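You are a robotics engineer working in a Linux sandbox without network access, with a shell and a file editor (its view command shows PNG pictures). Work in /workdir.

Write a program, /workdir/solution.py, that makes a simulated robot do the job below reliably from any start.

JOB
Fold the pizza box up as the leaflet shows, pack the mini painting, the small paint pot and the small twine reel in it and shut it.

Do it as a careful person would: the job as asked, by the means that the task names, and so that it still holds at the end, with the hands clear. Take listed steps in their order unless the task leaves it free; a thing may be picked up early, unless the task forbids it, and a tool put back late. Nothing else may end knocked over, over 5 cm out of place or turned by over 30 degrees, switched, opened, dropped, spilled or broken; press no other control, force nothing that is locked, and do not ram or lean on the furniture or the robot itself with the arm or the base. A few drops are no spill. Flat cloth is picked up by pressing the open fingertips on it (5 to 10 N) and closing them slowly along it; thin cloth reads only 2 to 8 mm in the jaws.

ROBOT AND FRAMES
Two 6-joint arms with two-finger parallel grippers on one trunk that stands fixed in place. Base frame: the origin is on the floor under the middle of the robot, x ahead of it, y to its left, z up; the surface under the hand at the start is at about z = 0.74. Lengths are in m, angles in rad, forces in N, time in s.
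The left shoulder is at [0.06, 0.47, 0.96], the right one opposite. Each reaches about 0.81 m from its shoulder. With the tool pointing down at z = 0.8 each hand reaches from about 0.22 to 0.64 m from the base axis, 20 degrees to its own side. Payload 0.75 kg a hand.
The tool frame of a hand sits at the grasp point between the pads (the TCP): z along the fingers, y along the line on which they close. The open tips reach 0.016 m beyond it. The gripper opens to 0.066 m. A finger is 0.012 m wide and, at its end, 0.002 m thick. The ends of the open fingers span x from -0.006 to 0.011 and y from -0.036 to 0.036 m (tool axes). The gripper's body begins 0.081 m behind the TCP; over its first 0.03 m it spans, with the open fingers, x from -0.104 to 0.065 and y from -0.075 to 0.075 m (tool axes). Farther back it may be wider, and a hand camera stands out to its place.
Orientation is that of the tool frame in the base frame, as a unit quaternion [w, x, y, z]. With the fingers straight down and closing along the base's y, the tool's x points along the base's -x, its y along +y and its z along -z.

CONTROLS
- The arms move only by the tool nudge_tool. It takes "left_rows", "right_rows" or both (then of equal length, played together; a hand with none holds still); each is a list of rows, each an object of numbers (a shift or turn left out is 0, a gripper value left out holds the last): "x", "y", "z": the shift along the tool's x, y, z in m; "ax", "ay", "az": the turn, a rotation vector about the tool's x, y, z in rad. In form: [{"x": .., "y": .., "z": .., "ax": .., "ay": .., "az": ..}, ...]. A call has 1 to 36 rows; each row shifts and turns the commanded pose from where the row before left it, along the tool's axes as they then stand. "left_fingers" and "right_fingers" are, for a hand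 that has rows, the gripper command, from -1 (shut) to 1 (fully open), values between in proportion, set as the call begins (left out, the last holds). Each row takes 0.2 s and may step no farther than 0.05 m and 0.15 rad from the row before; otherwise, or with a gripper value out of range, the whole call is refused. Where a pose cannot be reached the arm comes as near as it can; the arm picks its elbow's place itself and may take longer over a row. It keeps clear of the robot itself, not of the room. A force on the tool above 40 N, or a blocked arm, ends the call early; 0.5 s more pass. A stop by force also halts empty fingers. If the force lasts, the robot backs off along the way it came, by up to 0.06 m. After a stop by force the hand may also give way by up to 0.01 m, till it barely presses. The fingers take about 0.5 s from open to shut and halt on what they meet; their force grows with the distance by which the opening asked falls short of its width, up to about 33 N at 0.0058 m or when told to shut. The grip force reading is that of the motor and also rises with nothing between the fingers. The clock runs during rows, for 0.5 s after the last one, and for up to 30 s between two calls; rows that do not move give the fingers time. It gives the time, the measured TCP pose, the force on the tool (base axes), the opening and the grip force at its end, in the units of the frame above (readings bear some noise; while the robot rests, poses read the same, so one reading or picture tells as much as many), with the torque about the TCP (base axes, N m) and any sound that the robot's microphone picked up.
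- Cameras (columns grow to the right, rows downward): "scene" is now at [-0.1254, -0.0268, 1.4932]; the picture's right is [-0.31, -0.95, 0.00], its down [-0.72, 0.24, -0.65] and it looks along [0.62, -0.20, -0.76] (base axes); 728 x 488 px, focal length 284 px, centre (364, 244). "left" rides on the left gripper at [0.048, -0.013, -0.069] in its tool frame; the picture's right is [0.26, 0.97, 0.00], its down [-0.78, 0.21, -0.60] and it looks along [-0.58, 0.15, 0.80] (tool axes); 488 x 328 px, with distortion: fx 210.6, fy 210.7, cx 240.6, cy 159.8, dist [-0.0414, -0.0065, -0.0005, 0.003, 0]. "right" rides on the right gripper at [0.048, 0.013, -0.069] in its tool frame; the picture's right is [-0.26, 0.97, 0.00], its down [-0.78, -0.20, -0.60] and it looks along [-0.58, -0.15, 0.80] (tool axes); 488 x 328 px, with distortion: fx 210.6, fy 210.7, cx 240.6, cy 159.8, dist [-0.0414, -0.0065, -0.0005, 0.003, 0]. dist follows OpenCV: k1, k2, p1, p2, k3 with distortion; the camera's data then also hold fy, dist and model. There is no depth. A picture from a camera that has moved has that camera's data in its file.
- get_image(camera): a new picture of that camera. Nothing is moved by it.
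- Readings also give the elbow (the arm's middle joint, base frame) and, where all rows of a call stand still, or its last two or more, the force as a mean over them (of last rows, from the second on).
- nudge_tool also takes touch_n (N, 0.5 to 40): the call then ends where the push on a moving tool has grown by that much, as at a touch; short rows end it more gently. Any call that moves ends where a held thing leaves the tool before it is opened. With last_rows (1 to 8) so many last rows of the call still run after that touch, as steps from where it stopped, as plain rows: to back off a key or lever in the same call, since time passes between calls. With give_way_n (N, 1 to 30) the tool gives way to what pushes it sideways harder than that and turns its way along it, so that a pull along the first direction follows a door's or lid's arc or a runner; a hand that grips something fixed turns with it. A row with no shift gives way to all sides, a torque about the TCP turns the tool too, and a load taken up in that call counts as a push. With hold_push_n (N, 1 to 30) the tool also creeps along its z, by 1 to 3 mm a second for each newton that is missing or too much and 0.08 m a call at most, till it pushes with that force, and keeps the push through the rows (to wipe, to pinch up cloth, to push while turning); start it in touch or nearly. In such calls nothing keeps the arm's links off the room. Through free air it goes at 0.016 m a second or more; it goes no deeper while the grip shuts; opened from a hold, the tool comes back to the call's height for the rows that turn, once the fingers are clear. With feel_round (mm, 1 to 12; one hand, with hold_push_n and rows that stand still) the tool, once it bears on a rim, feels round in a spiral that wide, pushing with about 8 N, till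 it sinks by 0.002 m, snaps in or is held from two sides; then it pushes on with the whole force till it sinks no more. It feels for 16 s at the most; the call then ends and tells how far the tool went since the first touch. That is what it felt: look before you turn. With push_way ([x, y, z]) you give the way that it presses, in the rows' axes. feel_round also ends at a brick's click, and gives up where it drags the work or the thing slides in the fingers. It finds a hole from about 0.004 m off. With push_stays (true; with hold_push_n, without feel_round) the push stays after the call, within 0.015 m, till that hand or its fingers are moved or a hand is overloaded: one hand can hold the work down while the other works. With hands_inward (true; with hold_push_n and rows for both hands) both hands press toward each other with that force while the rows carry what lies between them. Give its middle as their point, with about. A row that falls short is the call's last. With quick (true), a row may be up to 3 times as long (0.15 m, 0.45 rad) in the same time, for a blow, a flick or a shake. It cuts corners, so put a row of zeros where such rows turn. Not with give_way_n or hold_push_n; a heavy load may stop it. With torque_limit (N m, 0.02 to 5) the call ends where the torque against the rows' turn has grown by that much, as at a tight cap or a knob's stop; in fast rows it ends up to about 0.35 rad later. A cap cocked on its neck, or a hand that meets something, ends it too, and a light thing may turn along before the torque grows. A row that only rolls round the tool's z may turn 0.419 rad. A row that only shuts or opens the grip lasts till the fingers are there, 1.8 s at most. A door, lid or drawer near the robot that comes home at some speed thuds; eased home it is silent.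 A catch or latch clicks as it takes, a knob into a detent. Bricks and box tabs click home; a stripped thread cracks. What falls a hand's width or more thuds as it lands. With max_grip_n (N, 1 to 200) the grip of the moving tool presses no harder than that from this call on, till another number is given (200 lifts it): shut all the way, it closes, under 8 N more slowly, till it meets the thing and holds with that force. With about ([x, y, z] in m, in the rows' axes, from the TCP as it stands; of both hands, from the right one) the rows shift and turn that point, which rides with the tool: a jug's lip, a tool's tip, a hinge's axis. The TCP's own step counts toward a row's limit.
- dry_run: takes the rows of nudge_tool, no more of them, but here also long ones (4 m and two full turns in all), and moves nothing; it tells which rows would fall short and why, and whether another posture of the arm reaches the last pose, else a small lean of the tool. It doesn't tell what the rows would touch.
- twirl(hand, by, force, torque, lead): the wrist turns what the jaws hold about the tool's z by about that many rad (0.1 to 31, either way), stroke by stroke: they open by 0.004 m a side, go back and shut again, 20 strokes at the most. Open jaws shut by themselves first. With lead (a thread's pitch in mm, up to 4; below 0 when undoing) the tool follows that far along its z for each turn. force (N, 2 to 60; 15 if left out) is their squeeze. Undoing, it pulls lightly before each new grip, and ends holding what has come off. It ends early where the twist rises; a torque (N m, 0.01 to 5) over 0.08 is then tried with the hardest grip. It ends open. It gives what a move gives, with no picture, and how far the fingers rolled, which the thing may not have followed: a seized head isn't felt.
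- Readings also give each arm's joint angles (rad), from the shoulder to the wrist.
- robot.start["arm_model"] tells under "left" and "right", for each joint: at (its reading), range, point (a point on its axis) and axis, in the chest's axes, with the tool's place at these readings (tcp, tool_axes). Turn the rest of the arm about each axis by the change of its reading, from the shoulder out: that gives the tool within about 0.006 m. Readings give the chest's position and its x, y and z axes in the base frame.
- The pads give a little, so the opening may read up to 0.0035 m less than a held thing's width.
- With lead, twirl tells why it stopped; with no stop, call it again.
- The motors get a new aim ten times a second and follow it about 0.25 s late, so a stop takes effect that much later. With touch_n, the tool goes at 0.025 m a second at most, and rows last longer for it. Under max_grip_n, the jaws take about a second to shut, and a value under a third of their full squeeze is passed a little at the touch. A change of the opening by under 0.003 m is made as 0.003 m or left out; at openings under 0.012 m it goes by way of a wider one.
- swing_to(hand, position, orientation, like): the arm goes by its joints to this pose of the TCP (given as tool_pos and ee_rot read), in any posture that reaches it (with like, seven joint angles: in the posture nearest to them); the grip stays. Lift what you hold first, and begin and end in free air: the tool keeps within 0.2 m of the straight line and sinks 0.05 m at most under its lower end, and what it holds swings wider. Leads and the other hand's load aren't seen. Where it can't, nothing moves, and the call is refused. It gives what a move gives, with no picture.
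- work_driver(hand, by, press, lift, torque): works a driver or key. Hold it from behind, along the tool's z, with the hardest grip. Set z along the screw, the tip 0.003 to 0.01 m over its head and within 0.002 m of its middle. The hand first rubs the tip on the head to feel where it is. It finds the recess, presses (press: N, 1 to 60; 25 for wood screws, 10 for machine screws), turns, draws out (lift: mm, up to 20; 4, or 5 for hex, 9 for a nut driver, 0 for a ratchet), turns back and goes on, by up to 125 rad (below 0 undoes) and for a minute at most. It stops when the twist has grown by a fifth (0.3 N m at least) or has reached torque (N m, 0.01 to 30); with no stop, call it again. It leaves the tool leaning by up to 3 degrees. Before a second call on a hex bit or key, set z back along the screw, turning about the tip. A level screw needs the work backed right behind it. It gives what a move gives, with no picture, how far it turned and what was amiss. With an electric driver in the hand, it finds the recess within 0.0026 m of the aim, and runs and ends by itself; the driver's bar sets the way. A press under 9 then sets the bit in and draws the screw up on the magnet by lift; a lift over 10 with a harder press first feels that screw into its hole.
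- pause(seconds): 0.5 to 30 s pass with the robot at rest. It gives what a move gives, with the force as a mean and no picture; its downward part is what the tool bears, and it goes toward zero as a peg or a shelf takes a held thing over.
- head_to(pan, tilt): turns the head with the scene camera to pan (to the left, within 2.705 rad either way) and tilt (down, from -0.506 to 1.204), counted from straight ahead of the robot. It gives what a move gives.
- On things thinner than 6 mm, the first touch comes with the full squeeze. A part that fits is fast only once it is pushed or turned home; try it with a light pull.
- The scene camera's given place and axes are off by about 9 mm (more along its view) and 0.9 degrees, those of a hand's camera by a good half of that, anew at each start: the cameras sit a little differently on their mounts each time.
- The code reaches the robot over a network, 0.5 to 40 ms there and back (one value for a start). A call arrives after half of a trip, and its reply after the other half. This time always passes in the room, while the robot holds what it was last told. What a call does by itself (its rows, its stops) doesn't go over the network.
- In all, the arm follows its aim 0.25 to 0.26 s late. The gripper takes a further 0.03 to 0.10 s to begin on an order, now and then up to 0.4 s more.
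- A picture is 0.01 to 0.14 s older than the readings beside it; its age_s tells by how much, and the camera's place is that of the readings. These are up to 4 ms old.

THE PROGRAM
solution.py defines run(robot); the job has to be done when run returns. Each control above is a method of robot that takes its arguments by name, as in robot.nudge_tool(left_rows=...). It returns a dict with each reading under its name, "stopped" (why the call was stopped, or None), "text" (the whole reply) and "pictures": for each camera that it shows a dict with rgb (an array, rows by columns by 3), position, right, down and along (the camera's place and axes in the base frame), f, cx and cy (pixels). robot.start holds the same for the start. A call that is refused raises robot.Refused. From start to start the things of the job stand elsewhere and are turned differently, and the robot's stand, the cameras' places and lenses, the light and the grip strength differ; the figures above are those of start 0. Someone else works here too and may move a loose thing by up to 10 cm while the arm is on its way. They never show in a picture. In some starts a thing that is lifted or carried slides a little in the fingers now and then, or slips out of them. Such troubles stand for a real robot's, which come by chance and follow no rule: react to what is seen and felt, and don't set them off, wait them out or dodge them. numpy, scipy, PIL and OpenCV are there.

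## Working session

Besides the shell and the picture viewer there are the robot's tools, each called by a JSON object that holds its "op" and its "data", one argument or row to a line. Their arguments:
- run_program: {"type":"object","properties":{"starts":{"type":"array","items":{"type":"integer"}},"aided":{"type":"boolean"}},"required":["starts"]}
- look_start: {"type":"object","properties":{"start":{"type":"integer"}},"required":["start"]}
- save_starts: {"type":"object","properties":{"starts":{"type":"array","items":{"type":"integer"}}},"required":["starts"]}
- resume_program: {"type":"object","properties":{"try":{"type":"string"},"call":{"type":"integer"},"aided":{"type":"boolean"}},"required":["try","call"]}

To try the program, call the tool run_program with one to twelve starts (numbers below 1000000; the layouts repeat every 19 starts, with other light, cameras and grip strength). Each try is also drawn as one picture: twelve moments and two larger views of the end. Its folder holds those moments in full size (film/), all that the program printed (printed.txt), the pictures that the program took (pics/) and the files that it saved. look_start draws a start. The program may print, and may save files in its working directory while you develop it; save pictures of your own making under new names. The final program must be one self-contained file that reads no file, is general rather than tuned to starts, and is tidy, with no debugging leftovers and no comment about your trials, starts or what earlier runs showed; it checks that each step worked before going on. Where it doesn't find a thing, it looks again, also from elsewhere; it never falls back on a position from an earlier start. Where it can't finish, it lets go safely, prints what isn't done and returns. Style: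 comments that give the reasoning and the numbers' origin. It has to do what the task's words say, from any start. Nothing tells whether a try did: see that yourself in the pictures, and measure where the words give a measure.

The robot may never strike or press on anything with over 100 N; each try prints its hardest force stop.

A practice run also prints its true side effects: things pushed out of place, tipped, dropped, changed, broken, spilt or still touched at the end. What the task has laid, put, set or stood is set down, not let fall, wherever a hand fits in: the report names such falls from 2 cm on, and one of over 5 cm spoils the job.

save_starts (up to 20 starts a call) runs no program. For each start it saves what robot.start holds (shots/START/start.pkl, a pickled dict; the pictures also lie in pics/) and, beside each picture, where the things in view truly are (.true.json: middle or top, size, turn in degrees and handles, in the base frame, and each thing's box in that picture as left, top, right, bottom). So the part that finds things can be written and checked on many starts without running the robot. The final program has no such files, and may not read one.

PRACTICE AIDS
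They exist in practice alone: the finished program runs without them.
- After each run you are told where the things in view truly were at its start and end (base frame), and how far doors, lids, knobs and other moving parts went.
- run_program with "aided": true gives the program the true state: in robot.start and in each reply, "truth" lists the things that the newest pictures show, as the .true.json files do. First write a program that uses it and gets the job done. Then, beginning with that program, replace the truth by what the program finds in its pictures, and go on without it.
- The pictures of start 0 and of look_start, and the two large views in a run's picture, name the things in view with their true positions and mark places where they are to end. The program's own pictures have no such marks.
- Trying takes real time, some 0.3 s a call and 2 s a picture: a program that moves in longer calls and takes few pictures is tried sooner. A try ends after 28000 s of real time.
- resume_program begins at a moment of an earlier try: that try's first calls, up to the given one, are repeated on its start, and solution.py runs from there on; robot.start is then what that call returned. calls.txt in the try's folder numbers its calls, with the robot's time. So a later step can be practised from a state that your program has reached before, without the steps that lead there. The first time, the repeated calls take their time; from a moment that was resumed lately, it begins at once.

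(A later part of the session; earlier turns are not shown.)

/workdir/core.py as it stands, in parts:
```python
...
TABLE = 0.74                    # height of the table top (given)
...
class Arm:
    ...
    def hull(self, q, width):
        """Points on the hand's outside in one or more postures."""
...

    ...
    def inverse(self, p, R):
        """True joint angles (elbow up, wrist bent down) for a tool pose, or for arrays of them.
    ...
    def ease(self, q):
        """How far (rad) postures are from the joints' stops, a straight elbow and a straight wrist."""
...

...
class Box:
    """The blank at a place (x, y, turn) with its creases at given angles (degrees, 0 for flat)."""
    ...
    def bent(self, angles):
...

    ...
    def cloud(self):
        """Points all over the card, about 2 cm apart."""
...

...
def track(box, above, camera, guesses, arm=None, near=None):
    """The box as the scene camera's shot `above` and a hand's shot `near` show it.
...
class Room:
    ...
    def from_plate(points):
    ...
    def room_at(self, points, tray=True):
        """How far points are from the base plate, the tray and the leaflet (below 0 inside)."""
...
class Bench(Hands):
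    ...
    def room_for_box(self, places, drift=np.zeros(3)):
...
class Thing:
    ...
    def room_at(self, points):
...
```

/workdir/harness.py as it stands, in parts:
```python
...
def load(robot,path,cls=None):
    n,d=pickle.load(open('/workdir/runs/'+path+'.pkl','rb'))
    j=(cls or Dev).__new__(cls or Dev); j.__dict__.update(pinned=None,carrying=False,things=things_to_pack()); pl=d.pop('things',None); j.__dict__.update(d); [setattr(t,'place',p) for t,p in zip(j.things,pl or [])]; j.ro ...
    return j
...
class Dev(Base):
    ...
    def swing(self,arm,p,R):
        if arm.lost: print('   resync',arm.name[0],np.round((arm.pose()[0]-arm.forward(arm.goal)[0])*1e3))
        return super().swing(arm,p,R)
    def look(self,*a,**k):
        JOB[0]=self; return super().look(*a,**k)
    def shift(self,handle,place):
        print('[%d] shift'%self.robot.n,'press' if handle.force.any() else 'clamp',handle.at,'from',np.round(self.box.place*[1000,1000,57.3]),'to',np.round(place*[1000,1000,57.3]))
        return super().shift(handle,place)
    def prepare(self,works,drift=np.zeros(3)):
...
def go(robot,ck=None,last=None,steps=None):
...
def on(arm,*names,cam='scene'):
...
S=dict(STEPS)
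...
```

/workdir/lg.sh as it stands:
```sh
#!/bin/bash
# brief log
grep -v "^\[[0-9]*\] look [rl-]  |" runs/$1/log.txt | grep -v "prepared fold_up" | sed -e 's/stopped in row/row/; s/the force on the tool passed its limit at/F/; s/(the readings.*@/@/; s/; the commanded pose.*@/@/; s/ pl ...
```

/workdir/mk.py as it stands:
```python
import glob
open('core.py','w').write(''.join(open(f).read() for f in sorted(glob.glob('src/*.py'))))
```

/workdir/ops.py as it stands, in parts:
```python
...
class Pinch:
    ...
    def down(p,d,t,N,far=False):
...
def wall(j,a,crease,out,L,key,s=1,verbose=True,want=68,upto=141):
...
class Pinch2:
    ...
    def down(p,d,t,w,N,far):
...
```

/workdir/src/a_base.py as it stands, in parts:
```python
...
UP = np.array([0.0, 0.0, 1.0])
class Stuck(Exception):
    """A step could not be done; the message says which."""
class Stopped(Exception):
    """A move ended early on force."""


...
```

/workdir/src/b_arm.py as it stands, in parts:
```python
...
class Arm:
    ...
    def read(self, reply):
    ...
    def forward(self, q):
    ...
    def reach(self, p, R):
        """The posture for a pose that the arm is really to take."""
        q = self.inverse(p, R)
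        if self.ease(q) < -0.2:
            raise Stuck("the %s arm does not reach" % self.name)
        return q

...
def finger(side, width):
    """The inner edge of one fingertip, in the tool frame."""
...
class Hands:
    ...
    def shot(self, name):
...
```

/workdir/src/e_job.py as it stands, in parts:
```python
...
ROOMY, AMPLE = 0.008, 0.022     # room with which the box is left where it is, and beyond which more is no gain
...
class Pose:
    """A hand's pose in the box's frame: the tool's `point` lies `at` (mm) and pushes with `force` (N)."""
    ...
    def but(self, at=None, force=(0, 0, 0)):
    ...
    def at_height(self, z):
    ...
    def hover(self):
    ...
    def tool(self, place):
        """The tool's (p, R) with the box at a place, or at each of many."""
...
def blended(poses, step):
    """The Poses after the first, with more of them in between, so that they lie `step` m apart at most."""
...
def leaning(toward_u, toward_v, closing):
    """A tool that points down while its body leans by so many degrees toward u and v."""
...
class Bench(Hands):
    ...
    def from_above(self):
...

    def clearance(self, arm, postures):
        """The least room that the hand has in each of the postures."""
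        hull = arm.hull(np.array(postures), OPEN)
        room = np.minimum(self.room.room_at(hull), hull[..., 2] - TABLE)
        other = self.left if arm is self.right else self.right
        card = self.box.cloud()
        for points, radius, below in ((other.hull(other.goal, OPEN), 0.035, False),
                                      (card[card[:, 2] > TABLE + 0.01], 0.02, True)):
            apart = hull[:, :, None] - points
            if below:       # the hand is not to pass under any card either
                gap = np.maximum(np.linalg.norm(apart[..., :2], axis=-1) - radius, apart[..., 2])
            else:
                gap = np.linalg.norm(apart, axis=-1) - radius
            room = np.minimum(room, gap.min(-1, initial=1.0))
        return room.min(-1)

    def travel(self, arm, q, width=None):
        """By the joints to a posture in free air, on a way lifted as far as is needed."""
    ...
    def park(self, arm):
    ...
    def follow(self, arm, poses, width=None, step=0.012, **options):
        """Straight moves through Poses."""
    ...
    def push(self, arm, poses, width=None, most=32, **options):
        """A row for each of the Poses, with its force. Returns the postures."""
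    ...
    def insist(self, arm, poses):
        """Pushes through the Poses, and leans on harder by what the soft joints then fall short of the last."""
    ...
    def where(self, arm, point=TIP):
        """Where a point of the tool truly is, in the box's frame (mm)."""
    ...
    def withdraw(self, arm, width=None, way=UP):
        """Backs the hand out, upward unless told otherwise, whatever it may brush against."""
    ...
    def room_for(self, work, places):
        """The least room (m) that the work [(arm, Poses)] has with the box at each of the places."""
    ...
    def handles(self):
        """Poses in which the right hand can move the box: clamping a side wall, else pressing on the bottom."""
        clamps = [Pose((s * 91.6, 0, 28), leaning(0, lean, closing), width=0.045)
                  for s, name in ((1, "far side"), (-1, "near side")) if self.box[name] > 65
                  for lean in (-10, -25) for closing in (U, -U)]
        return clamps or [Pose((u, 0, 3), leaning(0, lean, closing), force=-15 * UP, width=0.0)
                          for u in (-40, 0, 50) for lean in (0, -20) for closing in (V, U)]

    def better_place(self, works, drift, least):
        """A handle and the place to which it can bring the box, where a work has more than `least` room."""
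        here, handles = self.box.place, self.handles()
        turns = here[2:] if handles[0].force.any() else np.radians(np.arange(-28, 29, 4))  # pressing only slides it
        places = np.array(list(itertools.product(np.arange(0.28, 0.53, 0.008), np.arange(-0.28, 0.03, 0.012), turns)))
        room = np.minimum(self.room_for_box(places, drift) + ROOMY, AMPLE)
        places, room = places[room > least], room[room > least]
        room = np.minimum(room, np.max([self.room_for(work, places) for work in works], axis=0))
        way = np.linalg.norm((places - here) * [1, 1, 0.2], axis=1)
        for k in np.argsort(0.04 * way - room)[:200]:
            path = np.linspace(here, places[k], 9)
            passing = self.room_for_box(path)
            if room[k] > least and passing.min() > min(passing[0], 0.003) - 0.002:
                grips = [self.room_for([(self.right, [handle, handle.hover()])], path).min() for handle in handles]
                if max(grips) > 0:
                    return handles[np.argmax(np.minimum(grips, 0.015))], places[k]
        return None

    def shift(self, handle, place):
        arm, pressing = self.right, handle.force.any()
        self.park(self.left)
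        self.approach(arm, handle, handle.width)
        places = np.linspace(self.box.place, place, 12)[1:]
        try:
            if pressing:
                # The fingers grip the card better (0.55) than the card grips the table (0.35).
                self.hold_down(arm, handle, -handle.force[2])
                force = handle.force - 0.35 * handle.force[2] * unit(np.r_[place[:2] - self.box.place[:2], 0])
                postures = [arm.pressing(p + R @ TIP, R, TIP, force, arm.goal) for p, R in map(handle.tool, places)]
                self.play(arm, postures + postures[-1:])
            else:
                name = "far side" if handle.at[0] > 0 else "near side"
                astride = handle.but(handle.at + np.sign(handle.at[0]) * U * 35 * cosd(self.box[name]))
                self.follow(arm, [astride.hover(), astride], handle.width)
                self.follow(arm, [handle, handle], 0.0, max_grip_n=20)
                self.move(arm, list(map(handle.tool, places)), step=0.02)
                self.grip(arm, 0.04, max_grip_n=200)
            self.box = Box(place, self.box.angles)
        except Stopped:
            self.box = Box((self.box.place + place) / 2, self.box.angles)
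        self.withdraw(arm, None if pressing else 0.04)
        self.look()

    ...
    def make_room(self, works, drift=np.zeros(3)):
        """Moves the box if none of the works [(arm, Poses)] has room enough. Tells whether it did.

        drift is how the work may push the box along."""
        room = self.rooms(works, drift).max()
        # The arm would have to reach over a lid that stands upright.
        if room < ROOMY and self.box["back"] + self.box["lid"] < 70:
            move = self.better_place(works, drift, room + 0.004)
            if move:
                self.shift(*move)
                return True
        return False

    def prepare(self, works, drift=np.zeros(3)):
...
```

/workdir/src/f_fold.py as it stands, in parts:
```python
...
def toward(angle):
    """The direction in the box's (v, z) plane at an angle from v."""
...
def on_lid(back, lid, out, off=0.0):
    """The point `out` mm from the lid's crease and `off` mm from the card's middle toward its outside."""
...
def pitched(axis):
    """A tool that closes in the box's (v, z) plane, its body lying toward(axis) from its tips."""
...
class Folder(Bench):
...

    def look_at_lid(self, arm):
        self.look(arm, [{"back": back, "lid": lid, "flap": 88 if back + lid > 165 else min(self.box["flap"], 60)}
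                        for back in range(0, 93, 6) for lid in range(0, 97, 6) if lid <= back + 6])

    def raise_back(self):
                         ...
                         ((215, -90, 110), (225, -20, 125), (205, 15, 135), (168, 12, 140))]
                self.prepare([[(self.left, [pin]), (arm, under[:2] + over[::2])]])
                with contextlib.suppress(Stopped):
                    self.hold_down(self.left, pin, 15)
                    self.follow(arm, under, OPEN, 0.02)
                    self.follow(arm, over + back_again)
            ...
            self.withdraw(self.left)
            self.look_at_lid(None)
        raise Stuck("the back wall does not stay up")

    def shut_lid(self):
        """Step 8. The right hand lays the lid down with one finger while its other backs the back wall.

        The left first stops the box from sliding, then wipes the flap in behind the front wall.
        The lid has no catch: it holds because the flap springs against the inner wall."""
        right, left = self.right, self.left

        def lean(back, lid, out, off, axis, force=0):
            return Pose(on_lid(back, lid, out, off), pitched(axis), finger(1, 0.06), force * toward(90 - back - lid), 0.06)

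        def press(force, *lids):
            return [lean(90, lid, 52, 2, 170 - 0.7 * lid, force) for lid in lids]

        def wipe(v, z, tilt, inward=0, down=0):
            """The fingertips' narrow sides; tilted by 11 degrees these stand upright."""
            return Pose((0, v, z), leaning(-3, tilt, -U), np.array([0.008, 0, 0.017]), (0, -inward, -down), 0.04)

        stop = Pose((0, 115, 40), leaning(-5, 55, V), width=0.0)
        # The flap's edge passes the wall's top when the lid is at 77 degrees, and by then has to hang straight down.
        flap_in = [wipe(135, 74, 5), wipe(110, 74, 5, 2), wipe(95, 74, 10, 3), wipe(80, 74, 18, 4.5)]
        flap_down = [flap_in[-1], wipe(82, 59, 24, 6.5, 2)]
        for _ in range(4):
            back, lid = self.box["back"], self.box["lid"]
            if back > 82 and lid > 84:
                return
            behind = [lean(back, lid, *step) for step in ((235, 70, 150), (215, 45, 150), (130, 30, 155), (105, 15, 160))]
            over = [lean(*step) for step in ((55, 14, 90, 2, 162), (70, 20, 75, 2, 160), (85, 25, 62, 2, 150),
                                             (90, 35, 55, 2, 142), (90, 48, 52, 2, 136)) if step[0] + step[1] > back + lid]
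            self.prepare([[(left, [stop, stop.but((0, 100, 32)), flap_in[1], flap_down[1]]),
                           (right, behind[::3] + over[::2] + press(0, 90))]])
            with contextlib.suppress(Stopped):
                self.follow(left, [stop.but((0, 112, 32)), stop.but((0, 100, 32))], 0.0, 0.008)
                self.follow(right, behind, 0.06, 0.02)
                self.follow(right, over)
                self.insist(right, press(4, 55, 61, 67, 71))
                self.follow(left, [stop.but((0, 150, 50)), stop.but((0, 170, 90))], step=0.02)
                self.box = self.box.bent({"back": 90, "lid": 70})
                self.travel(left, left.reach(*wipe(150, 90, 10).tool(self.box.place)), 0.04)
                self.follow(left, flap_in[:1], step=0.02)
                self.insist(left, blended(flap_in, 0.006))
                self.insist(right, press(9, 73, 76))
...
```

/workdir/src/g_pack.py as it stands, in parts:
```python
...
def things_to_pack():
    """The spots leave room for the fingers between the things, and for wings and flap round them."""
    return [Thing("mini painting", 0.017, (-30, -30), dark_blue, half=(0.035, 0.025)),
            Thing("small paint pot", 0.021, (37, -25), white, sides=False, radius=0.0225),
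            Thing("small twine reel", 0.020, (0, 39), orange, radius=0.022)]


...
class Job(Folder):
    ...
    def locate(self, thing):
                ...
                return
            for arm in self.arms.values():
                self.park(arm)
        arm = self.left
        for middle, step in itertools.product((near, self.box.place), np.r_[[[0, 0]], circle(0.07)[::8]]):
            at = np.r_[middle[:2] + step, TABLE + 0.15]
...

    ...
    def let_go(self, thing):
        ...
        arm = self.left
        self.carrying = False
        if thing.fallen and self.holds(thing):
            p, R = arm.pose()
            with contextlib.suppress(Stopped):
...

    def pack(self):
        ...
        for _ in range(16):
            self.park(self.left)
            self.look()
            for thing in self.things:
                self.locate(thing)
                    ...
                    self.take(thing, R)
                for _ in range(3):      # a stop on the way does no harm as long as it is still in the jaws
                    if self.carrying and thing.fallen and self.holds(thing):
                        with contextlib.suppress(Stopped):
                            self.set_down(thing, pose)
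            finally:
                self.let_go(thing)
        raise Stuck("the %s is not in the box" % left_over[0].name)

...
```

View /workdir/runs/103_start1/sheet.png

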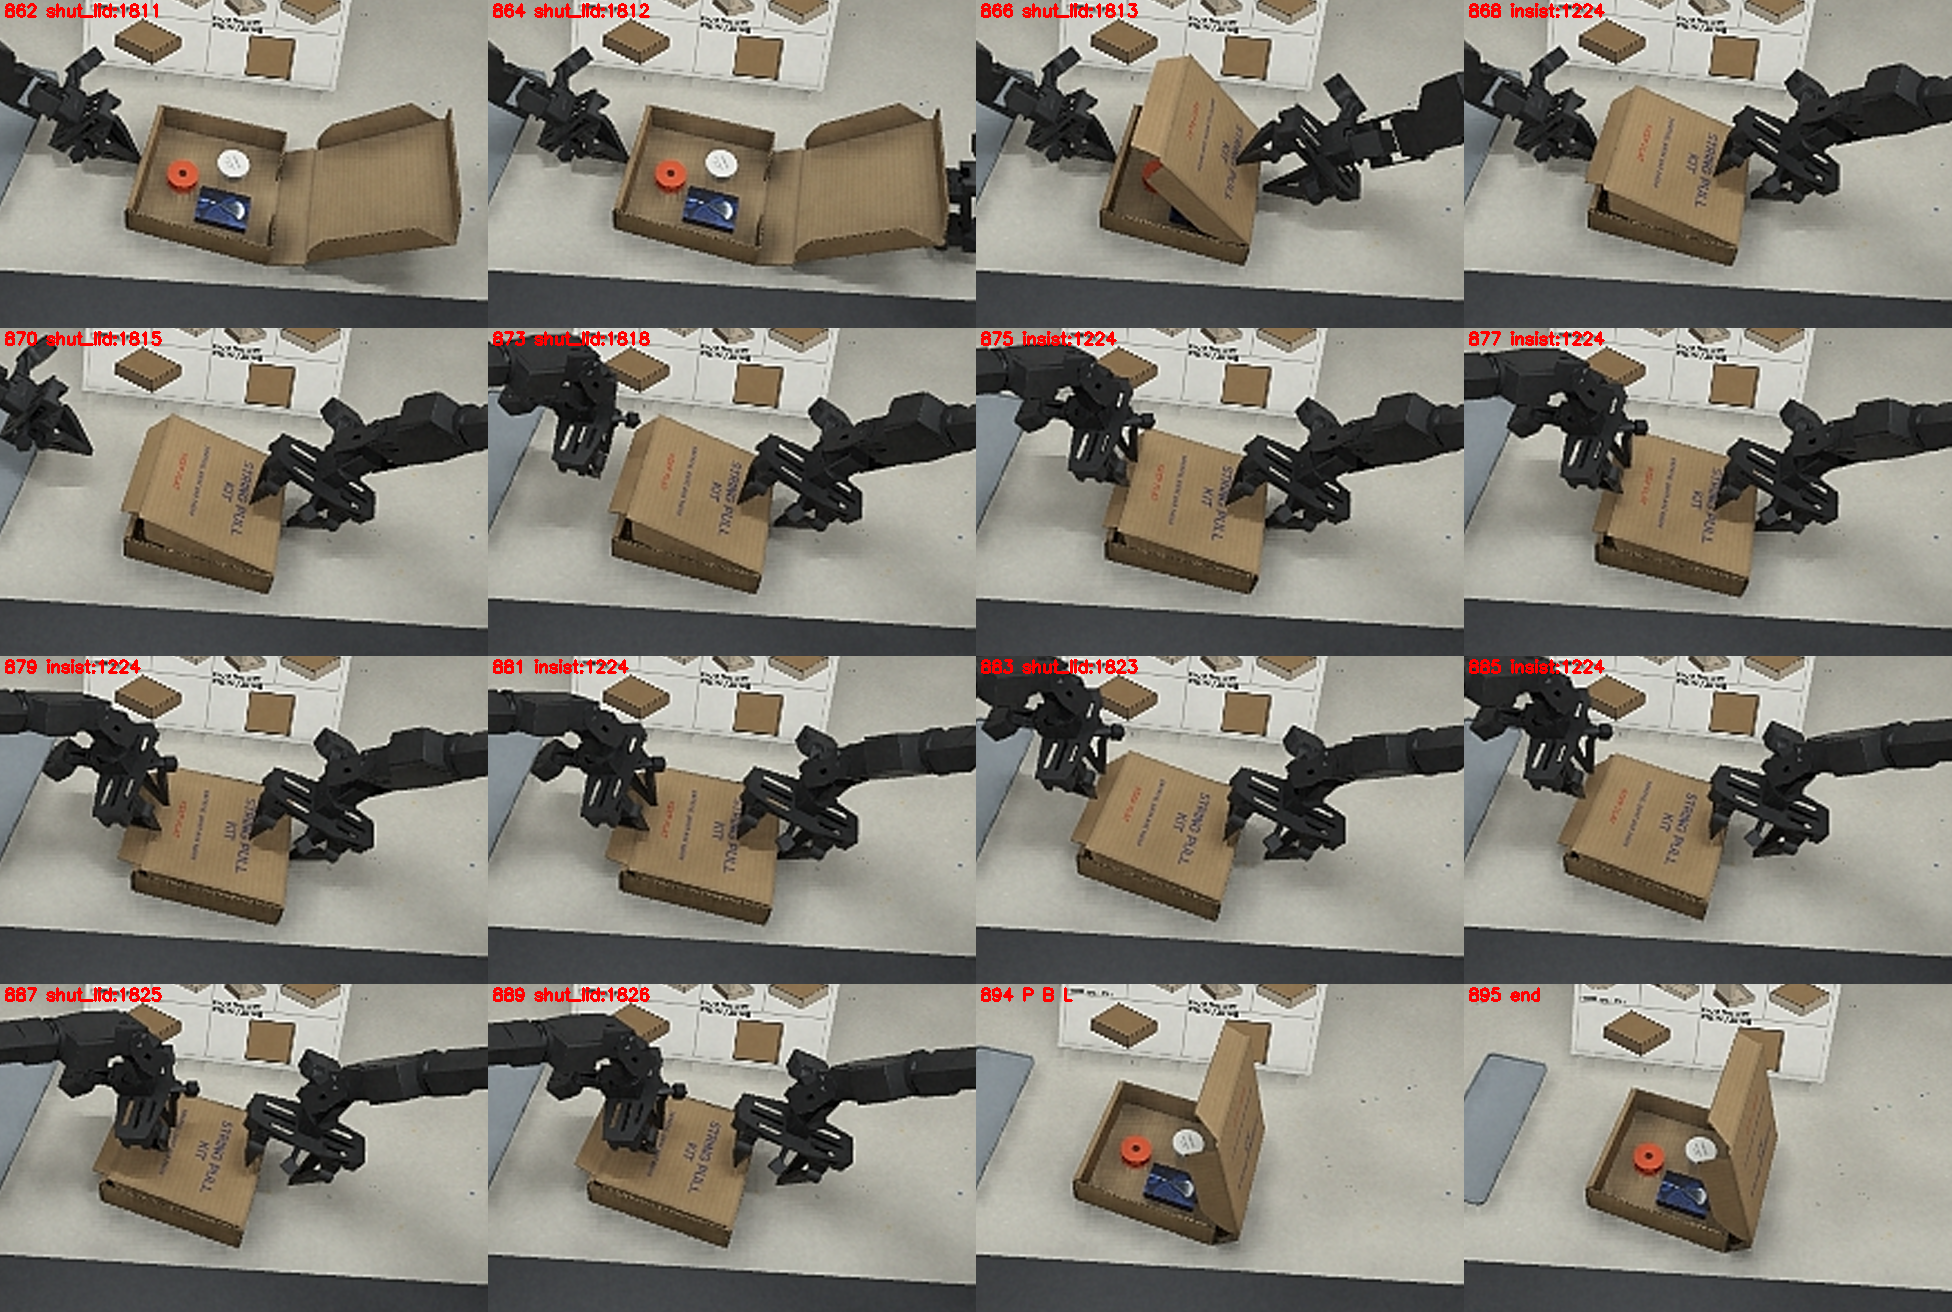

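```bash
cd /workdir; python3 - <<'E'
def sub(f,*pairs):
    s=open(f).read()
    for a,b in pairs:
        assert s.count(a)==1,(f,a,s.count(a))
        s=s.replace(a,b)
    open(f,'w').write(s)
open('ed.py','w').write('''def sub(f,*pairs):
    s=open(f).read()
    for a,b in pairs:
        assert s.count(a)==1,(f,a,s.count(a))
        s=s.replace(a,b)
    open(f,'w').write(s)
''')
sub('src/a_base.py',('"""A move ended early on force."""','"""A move ended early or could not be made."""'))
sub('src/b_arm.py',('raise Stuck("the %s arm does not reach" % self.name)','raise Stopped("the %s arm does not reach" % self.name)'))
sub('src/e_job.py',
('''        self.carrying = False

''','''        self.doubts = []        # the states that the creases worked on may be in, till they have been seen
        self.carrying = False

'''),
('''        for _ in range(3):
            above, camera = self.from_above()
            box, play, share = track(self.box, above, camera, guesses, arm, arm and self.shot(arm.name))
            if share > 0.6:
                self.box = box
''','''        self.doubts = list(guesses) or self.doubts
        for _ in range(3):
            above, camera = self.from_above()
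            box, play, share = track(self.box, above, camera, self.doubts, arm, arm and self.shot(arm.name))
            if share > 0.6:
                self.box, self.doubts = box, []
'''),
('''        if arm.lost:
            self.swing(arm, *arm.forward(arm.joints))
''','''        if arm.lost:
            with contextlib.suppress(self.robot.Refused):       # close to something: then at the next stop
                self.swing(arm, *arm.forward(arm.joints))
'''),
('''        """Poses in which the right hand can move the box: clamping a side wall, else pressing on the bottom."""
        clamps = [Pose((s * 91.6, 0, 28), leaning(0, lean, closing), width=0.045)
                  for s, name in ((1, "far side"), (-1, "near side")) if self.box[name] > 65
                  for lean in (-10, -25) for closing in (U, -U)]
        return clamps or [Pose((u, 0, 3), leaning(0, lean, closing), force=-15 * UP, width=0.0)
                          for u in (-40, 0, 50) for lean in (0, -20) for closing in (V, U)]
''','''        """An arm, and poses in which it can move the box: clamping a side wall, else pressing on the bottom."""
        # The right arm would have to reach over a lid that stands upright.
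        arm, v = (self.left, 25) if self.box["back"] + self.box["lid"] > 70 else (self.right, 0)
        clamps = [Pose((s * 91.6, v, 28), leaning(0, -arm.sign * lean, closing), width=0.045)
                  for s, name in ((1, "far side"), (-1, "near side")) if self.box[name] > 65
                  for lean in (10, 25) for closing in (U, -U)]
        return arm, clamps or [Pose((u, 0, 3), leaning(0, lean, closing), force=-15 * UP, width=0.0)
                               for u in (-40, 0, 50) for lean in (0, -20) for closing in (V, U)]
'''),
('''        """A handle and the place to which it can bring the box, where a work has more than `least` room."""
        here, handles = self.box.place, self.handles()
''','''        """An arm, its handle and a place to bring the box to, where a work has more than `least` room."""
        here, (arm, handles) = self.box.place, self.handles()
'''),
('self.room_for([(self.right, [handle, handle.hover()])], path)','self.room_for([(arm, [handle, handle.hover()])], path)'),
('return handles[np.argmax(np.minimum(grips, 0.015))], places[k]','return arm, handles[np.argmax(np.minimum(grips, 0.015))], places[k]'),
('''    def shift(self, handle, place):
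        arm, pressing = self.right, handle.force.any()
        self.park(self.left)
''','''    def shift(self, arm, handle, place):
        pressing = handle.force.any()
        self.park(self.other(arm))
'''),
('''        other = self.left if arm is self.right else self.right
        card = self.box.cloud()
''','''        other, card = self.other(arm), self.box.cloud()
'''),
('''    def clearance(self, arm, postures):''','''    def other(self, arm):
        return self.left if arm is self.right else self.right

    def clearance(self, arm, postures):'''),
('''        # The arm would have to reach over a lid that stands upright.
        if room < ROOMY and self.box["back"] + self.box["lid"] < 70:
            move = self.better_place(works, drift, room + 0.004)
            if move:
                self.shift(*move)
                return True
        return False
''','''        move = room < ROOMY and self.better_place(works, drift, room + 0.004)
        if move:
            self.shift(*move)
        return bool(move)
'''))
s=open('src/f_fold.py').read()
i=s.index('        stop = Pose((0, 115, 40)')
s=s[:i]+'''        def backing(v, axis):
            return Pose((0, v, 37), pitched(axis), finger(-1, 0.06), width=0.06)

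        stop = Pose((0, 115, 40), leaning(-5, 55, V), width=0.0)
        # The flap's edge passes the wall's top when the lid is at 77 degrees, and by then has to hang straight down.
        flap_bent = [wipe(135, 72, 5), wipe(110, 72, 5, 2), wipe(95, 72, 10, 3)]
        flap_in = [flap_bent[-1], wipe(80, 73, 18, 4.5)]
        flap_down = [flap_in[-1], wipe(82, 59, 24, 6.5, 2)]
        on_top = wipe(68, 49, 22)
        for _ in range(5):
            back, lid, flap = (self.box[name] for name in ("back", "lid", "flap"))
            if back > 82 and lid > 84:
                return
            if lid < 30:
                behind = [lean(back, lid, *step) for step in
                          ((235, 70, 150), (215, 45, 150), (130, 30, 155), (105, 15, 160))]
                over = [lean(*step) for step in ((55, 14, 90, 2, 162), (70, 20, 75, 2, 160), (85, 25, 62, 2, 150),
                                                 (90, 35, 55, 2, 142), (90, 48, 52, 2, 136))]
            else:       # a lid that has sprung open is bent already: the lower finger pushes the back wall up
                behind = [backing(-180, 150).hover(), backing(-180, 150)]
                over = [backing(-140, 150), backing(-105, 150), backing(-99, 140)]
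            ready = np.clip(81 - 0.225 * flap, 65, 75)      # the flap's edge then stands 20 mm over the fingertips
            self.prepare([[(left, [stop, stop.but((0, 100, 32)), flap_bent[1], flap_down[1], on_top.hover()]),
                           (right, behind[::len(behind) - 1] + over[::2] + press(0, 90))]])
            with contextlib.suppress(Stopped):
                self.follow(left, [stop.but((0, 112, 32)), stop.but((0, 100, 32))], 0.0, 0.008)
                self.follow(right, behind, 0.06, 0.02)
                self.follow(right, over)
                self.insist(right, press(4, *np.linspace(57, ready, 4)))
                self.follow(left, [stop.but((0, 150, 50)), stop.but((0, 170, 90))], step=0.02)
                self.box = self.box.bent({"back": 90, "lid": ready})
                self.travel(left, left.reach(*wipe(150, 90, 10).tool(self.box.place)), 0.04)
                self.follow(left, flap_bent[:1], step=0.02)
                self.insist(left, blended(flap_bent, 0.006))
                self.insist(right, press(6, max(ready, 70)))
                self.insist(left, blended(flap_in, 0.006))
                self.insist(right, press(9, 73, 76))
                self.insist(left, blended(flap_down, 0.005))
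                # Fingertips that nothing holds back have slipped over the flap: pressing on would flatten it.
                if self.where(left, on_top.point)[1] > 70:
                    self.insist(right, press(8, 80, 83))
                    self.follow(left, [wipe(110, 66, 20), wipe(120, 100, 15)])
                    self.insist(right, press(9, 86, 90))
                    self.follow(left, [on_top.at_height(100), on_top.at_height(60)])
                    self.push(left, [on_top.but(force=-UP * down) for down in (4, 8, 8)])
            self.withdraw(left)
            self.withdraw(right)
            for arm in (left, right):
                self.park(arm)
            self.look_at_lid((10, 35, 60))
        raise Stuck("the lid does not stay shut")
'''
open('src/f_fold.py','w').write(s)
sub('src/f_fold.py',
('''    def look_at_lid(self, arm):
        self.look(arm, [{"back": back, "lid": lid, "flap": 88 if back + lid > 165 else min(self.box["flap"], 60)}
                        for back in range(0, 93, 6) for lid in range(0, 97, 6) if lid <= back + 6])
''','''    def look_at_lid(self, flaps):
        self.look(None, [{"back": back, "lid": lid, "flap": flap}
                         for back in range(0, 93, 6) for lid in range(0, min(back + 13, 97), 6)
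                         for flap in ([88] if back + lid > 165 else flaps)])
'''),('self.look_at_lid(None)','self.look_at_lid([self.box["flap"]])'))
sub('src/g_pack.py',
('''            self.park(self.left)
            self.look()
''','''            for arm in self.arms.values():
                self.park(arm)
            self.look()
'''),
('(-30, -30), dark_blue','(-30, -38), dark_blue'),('(37, -25), white','(39, -27), white'),('(0, 39), orange','(10, 43), orange'))
sub('harness.py',('''    def shift(self,handle,place):
        print('[%d] shift'%self.robot.n,''','''    def shift(self,arm,handle,place):
        print('[%d] shift'%self.robot.n,arm.name[0],'''),('super().shift(handle,place)','super().shift(arm,handle,place)'),
('pinned=None,carrying=False,','pinned=None,carrying=False,doubts=[],'))
E
python3 mk.py; python3 -c "import solution"
```

```text
(no output)
```

{"op": "resume_program", "data": {
  "try": "101_start1",
  "call": 841,
  "aided": true
}}

```text
start 1: the program ran to its end; ended at 1341 s after 68 calls; force stops 0; side effects: none; picture: runs/104_start1/film.png
truly, at the start (base frame, m): pizza box middle [0.348, -0.054, 0.741], turned 145.0 degrees; mini painting middle [0.514, 0.237, 0.752], turned -102.0 degrees; pizza box inside top [0.347, -0.056, 0.743], turned 145.0 degrees; small paint pot middle [0.426, 0.255, 0.754], turned -102.0 degrees; small twine reel middle [0.35, 0.271, 0.754], turned -102.0 degrees; pizza box back wall middle [0.279, -0.153, 0.741], turned to -0.0 degrees (shut 90.0, open 0.0); pizza box left side middle [0.443, -0.121, 0.741], turned to 0.0 degrees (shut 90.0, open 0.0); pizza box right side middle [0.254, 0.013, 0.741], turned to 0.0 degrees (shut 90.0, open 0.0); pizza box front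 wall middle [0.418, 0.044, 0.741], turned to -0.0 degrees (shut 90.0, open 0.0); pizza box left back ear middle [0.373, -0.219, 0.741], turned to 0.0 degrees (shut 90.0, open 0.0); kit tray middle [0.436, 0.253, 0.745], turned -102.0 degrees; pizza box wall top middle [0.434, 0.067, 0.741], turned to -0.0 degrees (shut 90.0, open 0.0); pizza box left front ear middle [0.513, -0.021, 0.741], turned to -0.0 degrees (shut 90.0, open 0.0); pizza box right front ear middle [0.325, 0.113, 0.741], turned to -0.0 degrees (shut 90.0, open 0.0); pizza box inner wall middle [0.45, 0.089, 0.741], turned to 0.0 degrees (shut 90.0, open 0.0); pizza box lid middle [0.212, -0.247, 0.741], turned to -0.0 degrees (shut 90.0, open 0.0)
truly, at the end (base frame, m): pizza box middle [0.353, -0.065, 0.741], turned 167.0 degrees; mini painting middle [0.315, -0.082, 0.751], turned 168.0 degrees; pizza box inside top [0.352, -0.067, 0.743], turned 167.0 degrees; small paint pot middle [0.384, -0.1, 0.753], turned -160.0 degrees; small twine reel middle [0.363, -0.025, 0.753], turned 7.0 degrees; yellow t-shirt middle [0.515, 0.505, 0.762], its own corners (two of the hem, then the upper outer ends) [[0.565, 0.529, 0.743], [0.511, 0.5, 0.742], [0.482, 0.567, 0.741], [0.559, 0.39, 0.741]], the middle of its top edge [0.469, 0.47, 0.742], 22% lying open; kit tray middle [0.436, 0.253, 0.745], turned -102.0 degrees
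truly, parts that move: pizza box back wall turns from 90 (shut) to 0 (open) degrees: -0 at the start, -0 to 90.7 on the way, 87.5 at the end; pizza box left side turns from 90 (shut) to 0 (open) degrees: 0 at the start, 0 to 89.6 on the way, 89.6 at the end; pizza box right side turns from 90 (shut) to 0 (open) degrees: 0 at the start, 0 to 89.6 on the way, 89.6 at the end; pizza box front wall turns from 90 (shut) to 0 (open) degrees: -0 at the start, -0 to 89.5 on the way, 89.5 at the end; pizza box left back ear turns from 90 (shut) to 0 (open) degrees: 0 at the start, 0 to 95.1 on the way, 89.6 at the end; pizza box wall top turns from 90 (shut) to 0 (open) degrees: -0 at the start, -0 to 80.5 on the way, 80.5 at the end; pizza box left front ear turns from 90 (shut) to 0 (open) degrees: -0 at the start, -0 to -0 on the way, -0 at the end; pizza box right front ear turns from 90 (shut) to 0 (open) degrees: -0 at the start, -0 to 89.6 on the way, 89.6 at the end
FAILED in lid Stuck('enough') 
[909] end fS=90 nS=90 nFE=90 fBE=90 nBE=90 F=90 T=80 I=99 B=88 L=95 fW=88 nW=88 P=85 [353. -65. -13.]
```

```bash
cd /workdir; ./lg.sh 104_start1 190
```

```text
from 101_start1/ck_pack
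[841] shift r clamp [91.6 0. 28. ] from [335. -61. -7.] to [360. -64. -12.]
[859] look r fBE=96(+4) | at [358. -64. -12.] share 0.92
[860] prepared shut_lid: 0 rooms [22.1] box 41.9
 [861] shut_lid:1827 l [ 0. 101. 32.] [ 0. 101. 32.] miss [ 0. 1. -0.] w0 F [-6. 3. 3.] g25 | box [-1. -7. -0.] z0
 [863] shut_lid:1828 r [ 2. -223. 91.] [ 2. -244. 34.] miss [ 2. -1. 0.] w60 F [-3. -1. 5.] g0 | box [-1. -7. -0.] z0
 [865] shut_lid:1829 r [ 3. -60. 90.] [ 3. -102. 46.] miss [ 3. -1. 4.] w60 F [-1. -2. -2.] g1 | B=90.6 L=40.7 box [-1. -6. -0.] z0
 [867] insist:1229 r [ -0. -52. 67.] [ -1. -103. 35.] miss [-0. -3. -4.] w60 F [-2. -5. 5.] g1 | L=67.8 box [-1. -6. -0.] z0
 [869] shut_lid:1831 l [ 1. 170. 90.] [ 1. 170. 90.] miss [1. 0. 0.] w0 F [ 8. -2. -5.] g26 | box [-1. -6. -0.] z0
 [872] shut_lid:1834 l [-22. 140. 71.] [ 18. 140. 73.] miss [-2. -0. 0.] w40 F [-8. 7. 1.] g0 | box [-1. -6. -0.] z0
 [874] insist:1229 l [-21. 94. 76.] [18. 94. 78.] miss [-2. -6. 6.] w40 F [ 9. -5. -3.] g0 | L=65.8 P=94.2 box [-1. -4. -1.] z0
 [876] insist:1229 r [ 0. -51. 68.] [ -0. -102. 37.] miss [ 0. -2. -1.] w60 F [-1. -4. 6.] g1 | box [-1. -4. -1.] z0
 [878] insist:1229 l [-24. 76. 70.] [16. 76. 73.] miss [-4. -9. 0.] w40 F [10. -5. -2.] g0 | B=88.5 L=69.6 P=119.0 box [-1. -5. -0.] z0
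 [880] insist:1229 r [ 0. -49. 67.] [ -0. -103. 40.] miss [ 0. -3. 3.] w60 F [ -5. -11. 16.] g1 | B=90.6 L=68.1 box [-1. -5. -0.] z0
 [882] insist:1235 r [ 1. -48. 67.] [ 1. -101. 40.] miss [ 1. -1. 3.] w60 F [ -4. -13. 20.] g0 | fBE=93.3 nBE=93.4 box [-1. -4. -0.] z0
 [884] insist:1235 r [ 1. -48. 67.] [ 1. -101. 40.] miss [ 1. -1. 3.] w60 F [ -6. -17. 24.] g0 | fBE=95.1 nBE=95.2 box [ 0. -2. -0.] z0
 [886] insist:1229 l [-24. 82. 51.] [16. 82. 52.] miss [-4. -5. -5.] w40 F [4. 4. 2.] g1 | fBE=93.2 nBE=93.5 B=89.9 L=75.5 box [ 0. -2. -0.] z0
 [888] insist:1229 r [ 1. -48. 61.] [ 1. -104. 39.] miss [ 1. -3. 3.] w60 F [-3. -7. 13.] g1 | B=88.0 L=78.5 P=116.5 box [-1. -3. -0.] z0
 [890] insist:1235 r [ 1. -47. 61.] [ 1. -103. 38.] miss [ 1. -2. 3.] w60 F [ -4. -11. 20.] g0 | box [-1. -3. -0.] z0
 [892] insist:1235 r [ 1. -46. 60.] [ 1. -101. 38.] miss [ 1. -1. 2.] w60 F [ -4. -13. 22.] g0 | B=89.9 L=77.3 box [-1. -3. -0.] z0
 [894] insist:1235 r [ 1. -46. 60.] [ 2. -101. 38.] miss [ 1. -0. 2.] w60 F [ -5. -17. 26.] g0 | box [-1. -3. -0.] z0
 [896] shut_lid:1843 l [-20. 126. 96.] [ 20. 126. 98.] miss [ 0. 1. -2.] w40 F [ 0. 0. -5.] g0 | fBE=89.6 nBE=89.4 B=87.3 L=92.5 P=87.1 box [-4. 2. -1.] z0
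 [898] insist:1229 r [ -5. -48. 49.] [ -4. -106. 32.] miss [-4. -3. -3.] w61 F [-4. -3. 6.] g2 | L=94.1 P=85.6 box [-5. -2. -1.] z0
 [900] shut_lid:1845 l [-22. 71. 58.] [18. 71. 60.] miss [-2. -2. 1.] w40 F [ 1. -1. 4.] g0 | box [-5. -2. -1.] z0
 [902] shut_lid:1846 l [-23. 72. 46.] [17. 73. 47.] miss [-3. -0. -1.] w40 F [ 3. -1. 7.] g0 | box [-5. -2. -1.] z0
[908] look - fBE=96(+7) nBE=94(+4) B=93(+6) L=92 P=88(+3) | at [355. -65. -12.] share 0.85
FAILED in lid Stuck('enough') 
[909] end fS=90 nS=90 nFE=90 fBE=90 nBE=90 F=90 T=80 I=99 B=88 L=95 fW=88 nW=88 P=85 [353. -65. -13.]
```

```bash
cd /workdir; cp src/f_fold.py old/f_fold_104.py; python3 - <<'E'
from ed import sub
s=open('src/f_fold.py').read()
i=s.index('    def shut_lid(self):')
s=s[:i]+'''    def shut_lid(self):
        """Step 8. The right hand lays the lid down; the left first stops the box from sliding, then wipes the flap in.

        The lid has no catch: it holds because the flap springs against the inner wall."""
        right, left = self.right, self.left

        def lean(back, lid, out, off, axis, width=0.0, force=0):
            return Pose(on_lid(back, lid, out, off), pitched(axis), finger(1, width), force * toward(90 - back - lid), width)

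        def press(force, *lids):
            return [lean(90, lid, 120, 2, 135, force=force) for lid in lids]

        def wipe(v, z, tilt, inward=0, down=0):
            """The fingertips' narrow sides; tilted by 11 degrees these stand upright."""
            return Pose((0, v, z), leaning(-3, tilt, -U), np.array([0.008, 0, 0.017]), (0, -inward, -down), 0.04)

        stop = Pose((0, 115, 40), leaning(-5, 55, V), width=0.0)
        # The flap's edge passes the wall's top when the lid is at 77 degrees, and by then has to hang straight down.
        flap_in = [wipe(135, 72, 5), wipe(110, 72, 5, 1), wipe(95, 72, 10, 2), wipe(82, 73, 18, 3)]
        flap_down = [flap_in[-1], wipe(81, 60, 24, 5, 1)]
        for _ in range(5):
            back, lid, flap = (self.box[name] for name in ("back", "lid", "flap"))
            if back > 82 and lid > 84:
                return
            # Pushed near its crease, the lid takes the back wall up before it bends itself. Only with
            # that upright do the wings come down inside the ears.
            if lid < 30:
                behind = [lean(back, lid, *step, 0.06) for step in
                          ((235, 70, 150), (215, 45, 150), (130, 30, 155), (105, 15, 160))]
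                behind += [lean(55, 14, 90, 2, 162, 0.06), lean(70, 20, 80, 2, 160, 0.06)]
                over = [lean(85, 25, 55, 2, 150), lean(90, 38, 50, 2, 142)]
            else:       # it has sprung open again
                behind = [lean(back, lid, 60, 50, 145), lean(back, lid, 40, 12, 145)]
                over = [lean(75, lid, 28, 2, 145), lean(90, lid + 3, 28, 2, 142)]
            ready = np.clip(81 - 0.225 * flap, 65, 75)      # the flap's edge then stands 20 mm over the fingertips
            over += [lean(90, 60, 70, 2, 138)] + press(0, ready - 3)
            self.prepare([[(left, [stop, stop.but((0, 100, 32)), flap_in[1], flap_down[1]]),
                           (right, behind[::3] + over[::2] + press(0, 90))]])
            with contextlib.suppress(Stopped):
                self.follow(left, [stop.but((0, 112, 32)), stop.but((0, 100, 32))], 0.0, 0.008)
                self.follow(right, behind, behind[0].width, 0.015)
                self.follow(right, over, 0.0, 0.008)
                self.insist(right, press(1.5, ready))
                self.follow(left, [stop.but((0, 150, 50)), stop.but((0, 170, 90))], step=0.02)
                self.box = self.box.bent({"back": 90, "lid": ready})
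                self.travel(left, left.reach(*wipe(150, 90, 10).tool(self.box.place)), 0.04)
                self.follow(left, flap_in[:1], step=0.02)
                self.insist(left, blended(flap_in, 0.006))
                self.push(right, press(3, 72, 72))
                self.insist(left, blended(flap_down, 0.005))
                # Fingertips that nothing holds back have slipped over the flap: pressing on would flatten it.
                if self.where(left, flap_down[1].point)[1] > 70:
                    self.insist(right, press(7, 75, 78, 81))
                    self.follow(left, [wipe(110, 66, 20), wipe(120, 100, 15)])
                    self.insist(right, press(6, 84, 87, 90, 92))
            self.withdraw(left)
            self.withdraw(right)
            for arm in (left, right):
                self.park(arm)
            self.look_at_lid((10, 35, 60))
        raise Stuck("the lid does not stay shut")
'''
open('src/f_fold.py','w').write(s)
E
python3 mk.py; cat > solution.py <<'E'
import sys; sys.path.insert(0,'/workdir')
from harness import *
def run(robot):
    on('both','shut_lid',cam='scene')
    go(robot,steps=[('pack',None),('lid',S['lid'])])
E
python3 -c "import solution"
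```

```text
(no output)
```

{"op": "resume_program", "data": {
  "try": "101_start1",
  "call": 841,
  "aided": true
}}

```text
start 1: the program ran to its end; ended at 1328 s after 61 calls; force stops 0; side effects: none; picture: runs/105_start1/film.png
truly, at the start (base frame, m): pizza box middle [0.348, -0.054, 0.741], turned 145.0 degrees; mini painting middle [0.514, 0.237, 0.752], turned -102.0 degrees; pizza box inside top [0.347, -0.056, 0.743], turned 145.0 degrees; small paint pot middle [0.426, 0.255, 0.754], turned -102.0 degrees; small twine reel middle [0.35, 0.271, 0.754], turned -102.0 degrees; pizza box back wall middle [0.279, -0.153, 0.741], turned to -0.0 degrees (shut 90.0, open 0.0); pizza box left side middle [0.443, -0.121, 0.741], turned to 0.0 degrees (shut 90.0, open 0.0); pizza box right side middle [0.254, 0.013, 0.741], turned to 0.0 degrees (shut 90.0, open 0.0); pizza box front wall middle [0.418, 0.044, 0.741], turned to -0.0 degrees (shut 90.0, open 0.0); pizza box left back ear middle [0.373, -0.219, 0.741], turned to 0.0 degrees (shut 90.0, open 0.0); kit tray middle [0.436, 0.253, 0.745], turned -102.0 degrees; pizza box wall top middle [0.434, 0.067, 0.741], turned to -0.0 degrees (shut 90.0, open 0.0); pizza box left front ear middle [0.513, -0.021, 0.741], turned to -0.0 degrees (shut 90.0, open 0.0); pizza box right front ear middle [0.325, 0.113, 0.741], turned to -0.0 degrees (shut 90.0, open 0.0); pizza box inner wall middle [0.45, 0.089, 0.741], turned to 0.0 degrees (shut 90.0, open 0.0); pizza box lid middle [0.212, -0.247, 0.741], turned to -0.0 degrees (shut 90.0, open 0.0)
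truly, at the end (base frame, m): pizza box middle [0.404, -0.082, 0.741], turned 175.0 degrees; mini painting middle [0.372, -0.103, 0.751], turned 175.0 degrees; pizza box inside top [0.403, -0.084, 0.743], turned 175.0 degrees; small paint pot middle [0.441, -0.112, 0.753], turned -153.0 degrees; small twine reel middle [0.411, -0.043, 0.753], turned 14.0 degrees; pizza box left side middle [0.495, -0.091, 0.766], turned to 88.9 degrees (shut 90.0, open 0.0); pizza box left back ear middle [0.46, -0.18, 0.766], turned to 92.0 degrees (shut 90.0, open 0.0); pizza box wall top middle [0.412, 0.011, 0.79], turned to 80.0 degrees (shut 90.0, open 0.0); pizza box inner wall middle [0.412, 0.007, 0.767], turned to 99.0 degrees (shut 90.0, open 0.0); pizza box front wall middle [0.412, 0.014, 0.766], turned to 89.5 degrees (shut 90.0, open 0.0); box leaflet middle [0.662, -0.079, 0.873], turned -95.0 degrees; pizza box back wall middle [0.393, -0.199, 0.755], turned to 33.0 degrees (shut 90.0, open 0.0); pizza box left lid wing middle [0.473, -0.285, 0.844], turned to 88.0 degrees (shut 90.0, open 0.0); pizza box right back ear middle [0.331, -0.168, 0.766], turned to 92.4 degrees (shut 90.0, open 0.0); pizza box right side middle [0.312, -0.074, 0.766], turned to 89.2 degrees (shut 90.0, open 0.0); pizza box lid middle [0.385, -0.287, 0.828], turned to 8.3 degrees (shut 90.0, open 0.0)
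truly, parts that move: pizza box back wall turns from 90 (shut) to 0 (open) degrees: -0 at the start, -0 to 35.3 on the way, 33 at the end; pizza box left side turns from 90 (shut) to 0 (open) degrees: 0 at the start, 0 to 88.9 on the way, 88.9 at the end; pizza box right side turns from 90 (shut) to 0 (open) degrees: 0 at the start, 0 to 89.3 on the way, 89.2 at the end; pizza box front wall turns from 90 (shut) to 0 (open) degrees: -0 at the start, -0 to 89.5 on the way, 89.5 at the end; pizza box left back ear turns from 90 (shut) to 0 (open) degrees: 0 at the start, 0 to 92 on the way, 92 at the end; pizza box wall top turns from 90 (shut) to 0 (open) degrees: -0 at the start, -0 to 80 on the way, 80 at the end; pizza box left front ear turns from 90 (shut) to 0 (open) degrees: -0 at the start, -0 to -0 on the way, -0 at the end; pizza box right front ear turns from 90 (shut) to 0 (open) degrees: -0 at the start, -0 to 89.6 on the way, 89.6 at the end
FAILED in lid Stuck('the box does not stay where it is put') 
[902] end fS=89 nS=89 nFE=90 fBE=92 nBE=92 F=90 T=80 I=99 B=33 L=8 fW=88 nW=88 P=59 [404. -82.  -5.]
```

```bash
cd /workdir; ./lg.sh 105_start1 190 | head -60
```

```text
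from 101_start1/ck_pack
[841] shift r clamp [91.6 0. 28. ] from [335. -61. -7.] to [408. -76. -4.]
[851] look - fBE=96(+4) | at [405. -73. -4.] share 0.89
[851] shift r clamp [91.6 0. 28. ] from [405. -73. -4.] to [408. -76. -4.]
[861] look - fBE=97(+5) | at [405. -73. -4.] share 0.89
[861] shift r clamp [91.6 0. 28. ] from [405. -73. -4.] to [408. -76. -4.]
[871] shift r clamp [91.6 0. 28. ] from [404. -74. -4.] to [408. -76. -4.]
[881] look - fBE=96(+4) | at [402. -73. -4.] share 0.89
[881] shift r clamp [91.6 0. 28. ] from [402. -73. -4.] to [408. -76. -4.]
[891] look - fBE=96(+4) | at [403. -73. -4.] share 0.90
[891] shift r clamp [91.6 0. 28. ] from [403. -73. -4.] to [408. -76. -4.]
FAILED in lid Stuck('the box does not stay where it is put') 
[902] end fS=89 nS=89 nFE=90 fBE=92 nBE=92 F=90 T=80 I=99 B=33 L=8 fW=88 nW=88 P=59 [404. -82. -5.]
```

```bash
cd /workdir; cat > why.py <<'E'
"""why.py run/ck step : per-pose room of the first prepare of a step"""
import sys,pickle
from harness import *
import signal
class R: start={}; Refused=RuntimeError
j=load(R,sys.argv[1]); signal.alarm(0)
if len(sys.argv)>3: j.box=Box(np.array(eval(sys.argv[3]))/[1000,1000,57.3],j.box.angles)
if len(sys.argv)>4: j.box=j.box.bent(eval(sys.argv[4]))
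def prep(works,drift=np.zeros(3)):
    here=j.box.place[None]; print('box',j.box.place*[1e3,1e3,57.3],j.room_for_box(here,drift)*1e3)
    for w in works:
        for arm,poses in w:
            for p in poses:
                q=arm.inverse(*p.tool(here)); h=arm.hull(q,p.width); c=arm.hull(q-arm.offsets,p.width)
                print(arm.name[0],p.at,'room %.0f plate %.0f ease %.0f low %.0f'%(j.room.room_at(h).min()*1e3,j.room.from_plate(c).min()*1e3,arm.ease(q)[0]*60,(h[...,2].min()-TABLE)*1e3),np.round(q[0]*57.3))
        print('->',j.room_for(w,here)*1e3)
    m=j.better_place(works,drift,-0.02); print(m and (m[2]*[1e3,1e3,57.3],[j.room_for(w,m[2][None])*1e3 for w in works]))
    raise SystemExit
j.prepare=prep
S[sys.argv[2]](j)
E
python3 why.py 101_start1/ck_pack lid "(360,-64,-12)"
```

```text
box [360. -64. -12.] [42.5]
l [  0. 115.  40.] room 26 plate 156 ease 29 low 33 [-35.  42. 100. -85.  47.  48.]
l [  0. 100.  32.] room 29 plate 153 ease 27 low 25 [-37.  44.  98. -86.  46.  48.]
l [  0. 110.  72.] room 122 plate 122 ease 32 low 71 [ -51.   40.   75.   -2.   60. -129.]
l [ 0. 81. 60.] room 78 plate 126 ease 32 low 56 [ -48.   39.   84.  -26.   43. -109.]
r [   0.  -353.8  141.5] room 26 plate 31 ease 33 low 88 [-37.  12. 146.  56.  71. -69.]
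r [   0.  -222.2   90.6] room 49 plate 41 ease 32 low 25 [ -6.  34. 147.  97.  70. -91.]
r [  0.  -83.8 101.7] room 81 plate 74 ease 38 low 86 [ 30.  20. 135. 116.  46. -64.]
r [  0.  -36.9  86.2] room 92 plate 86 ease 20 low 85 [ 39.  21. 124. 101.  28. -41.]
r [ 0.  23.5 51.5] room 105 plate 100 ease 14 low 51 [ 45.  32. 111.  96.  23. -31.]
-> [13.6]
(array([408., -76.,  -4.]), [array([24.5])])
```

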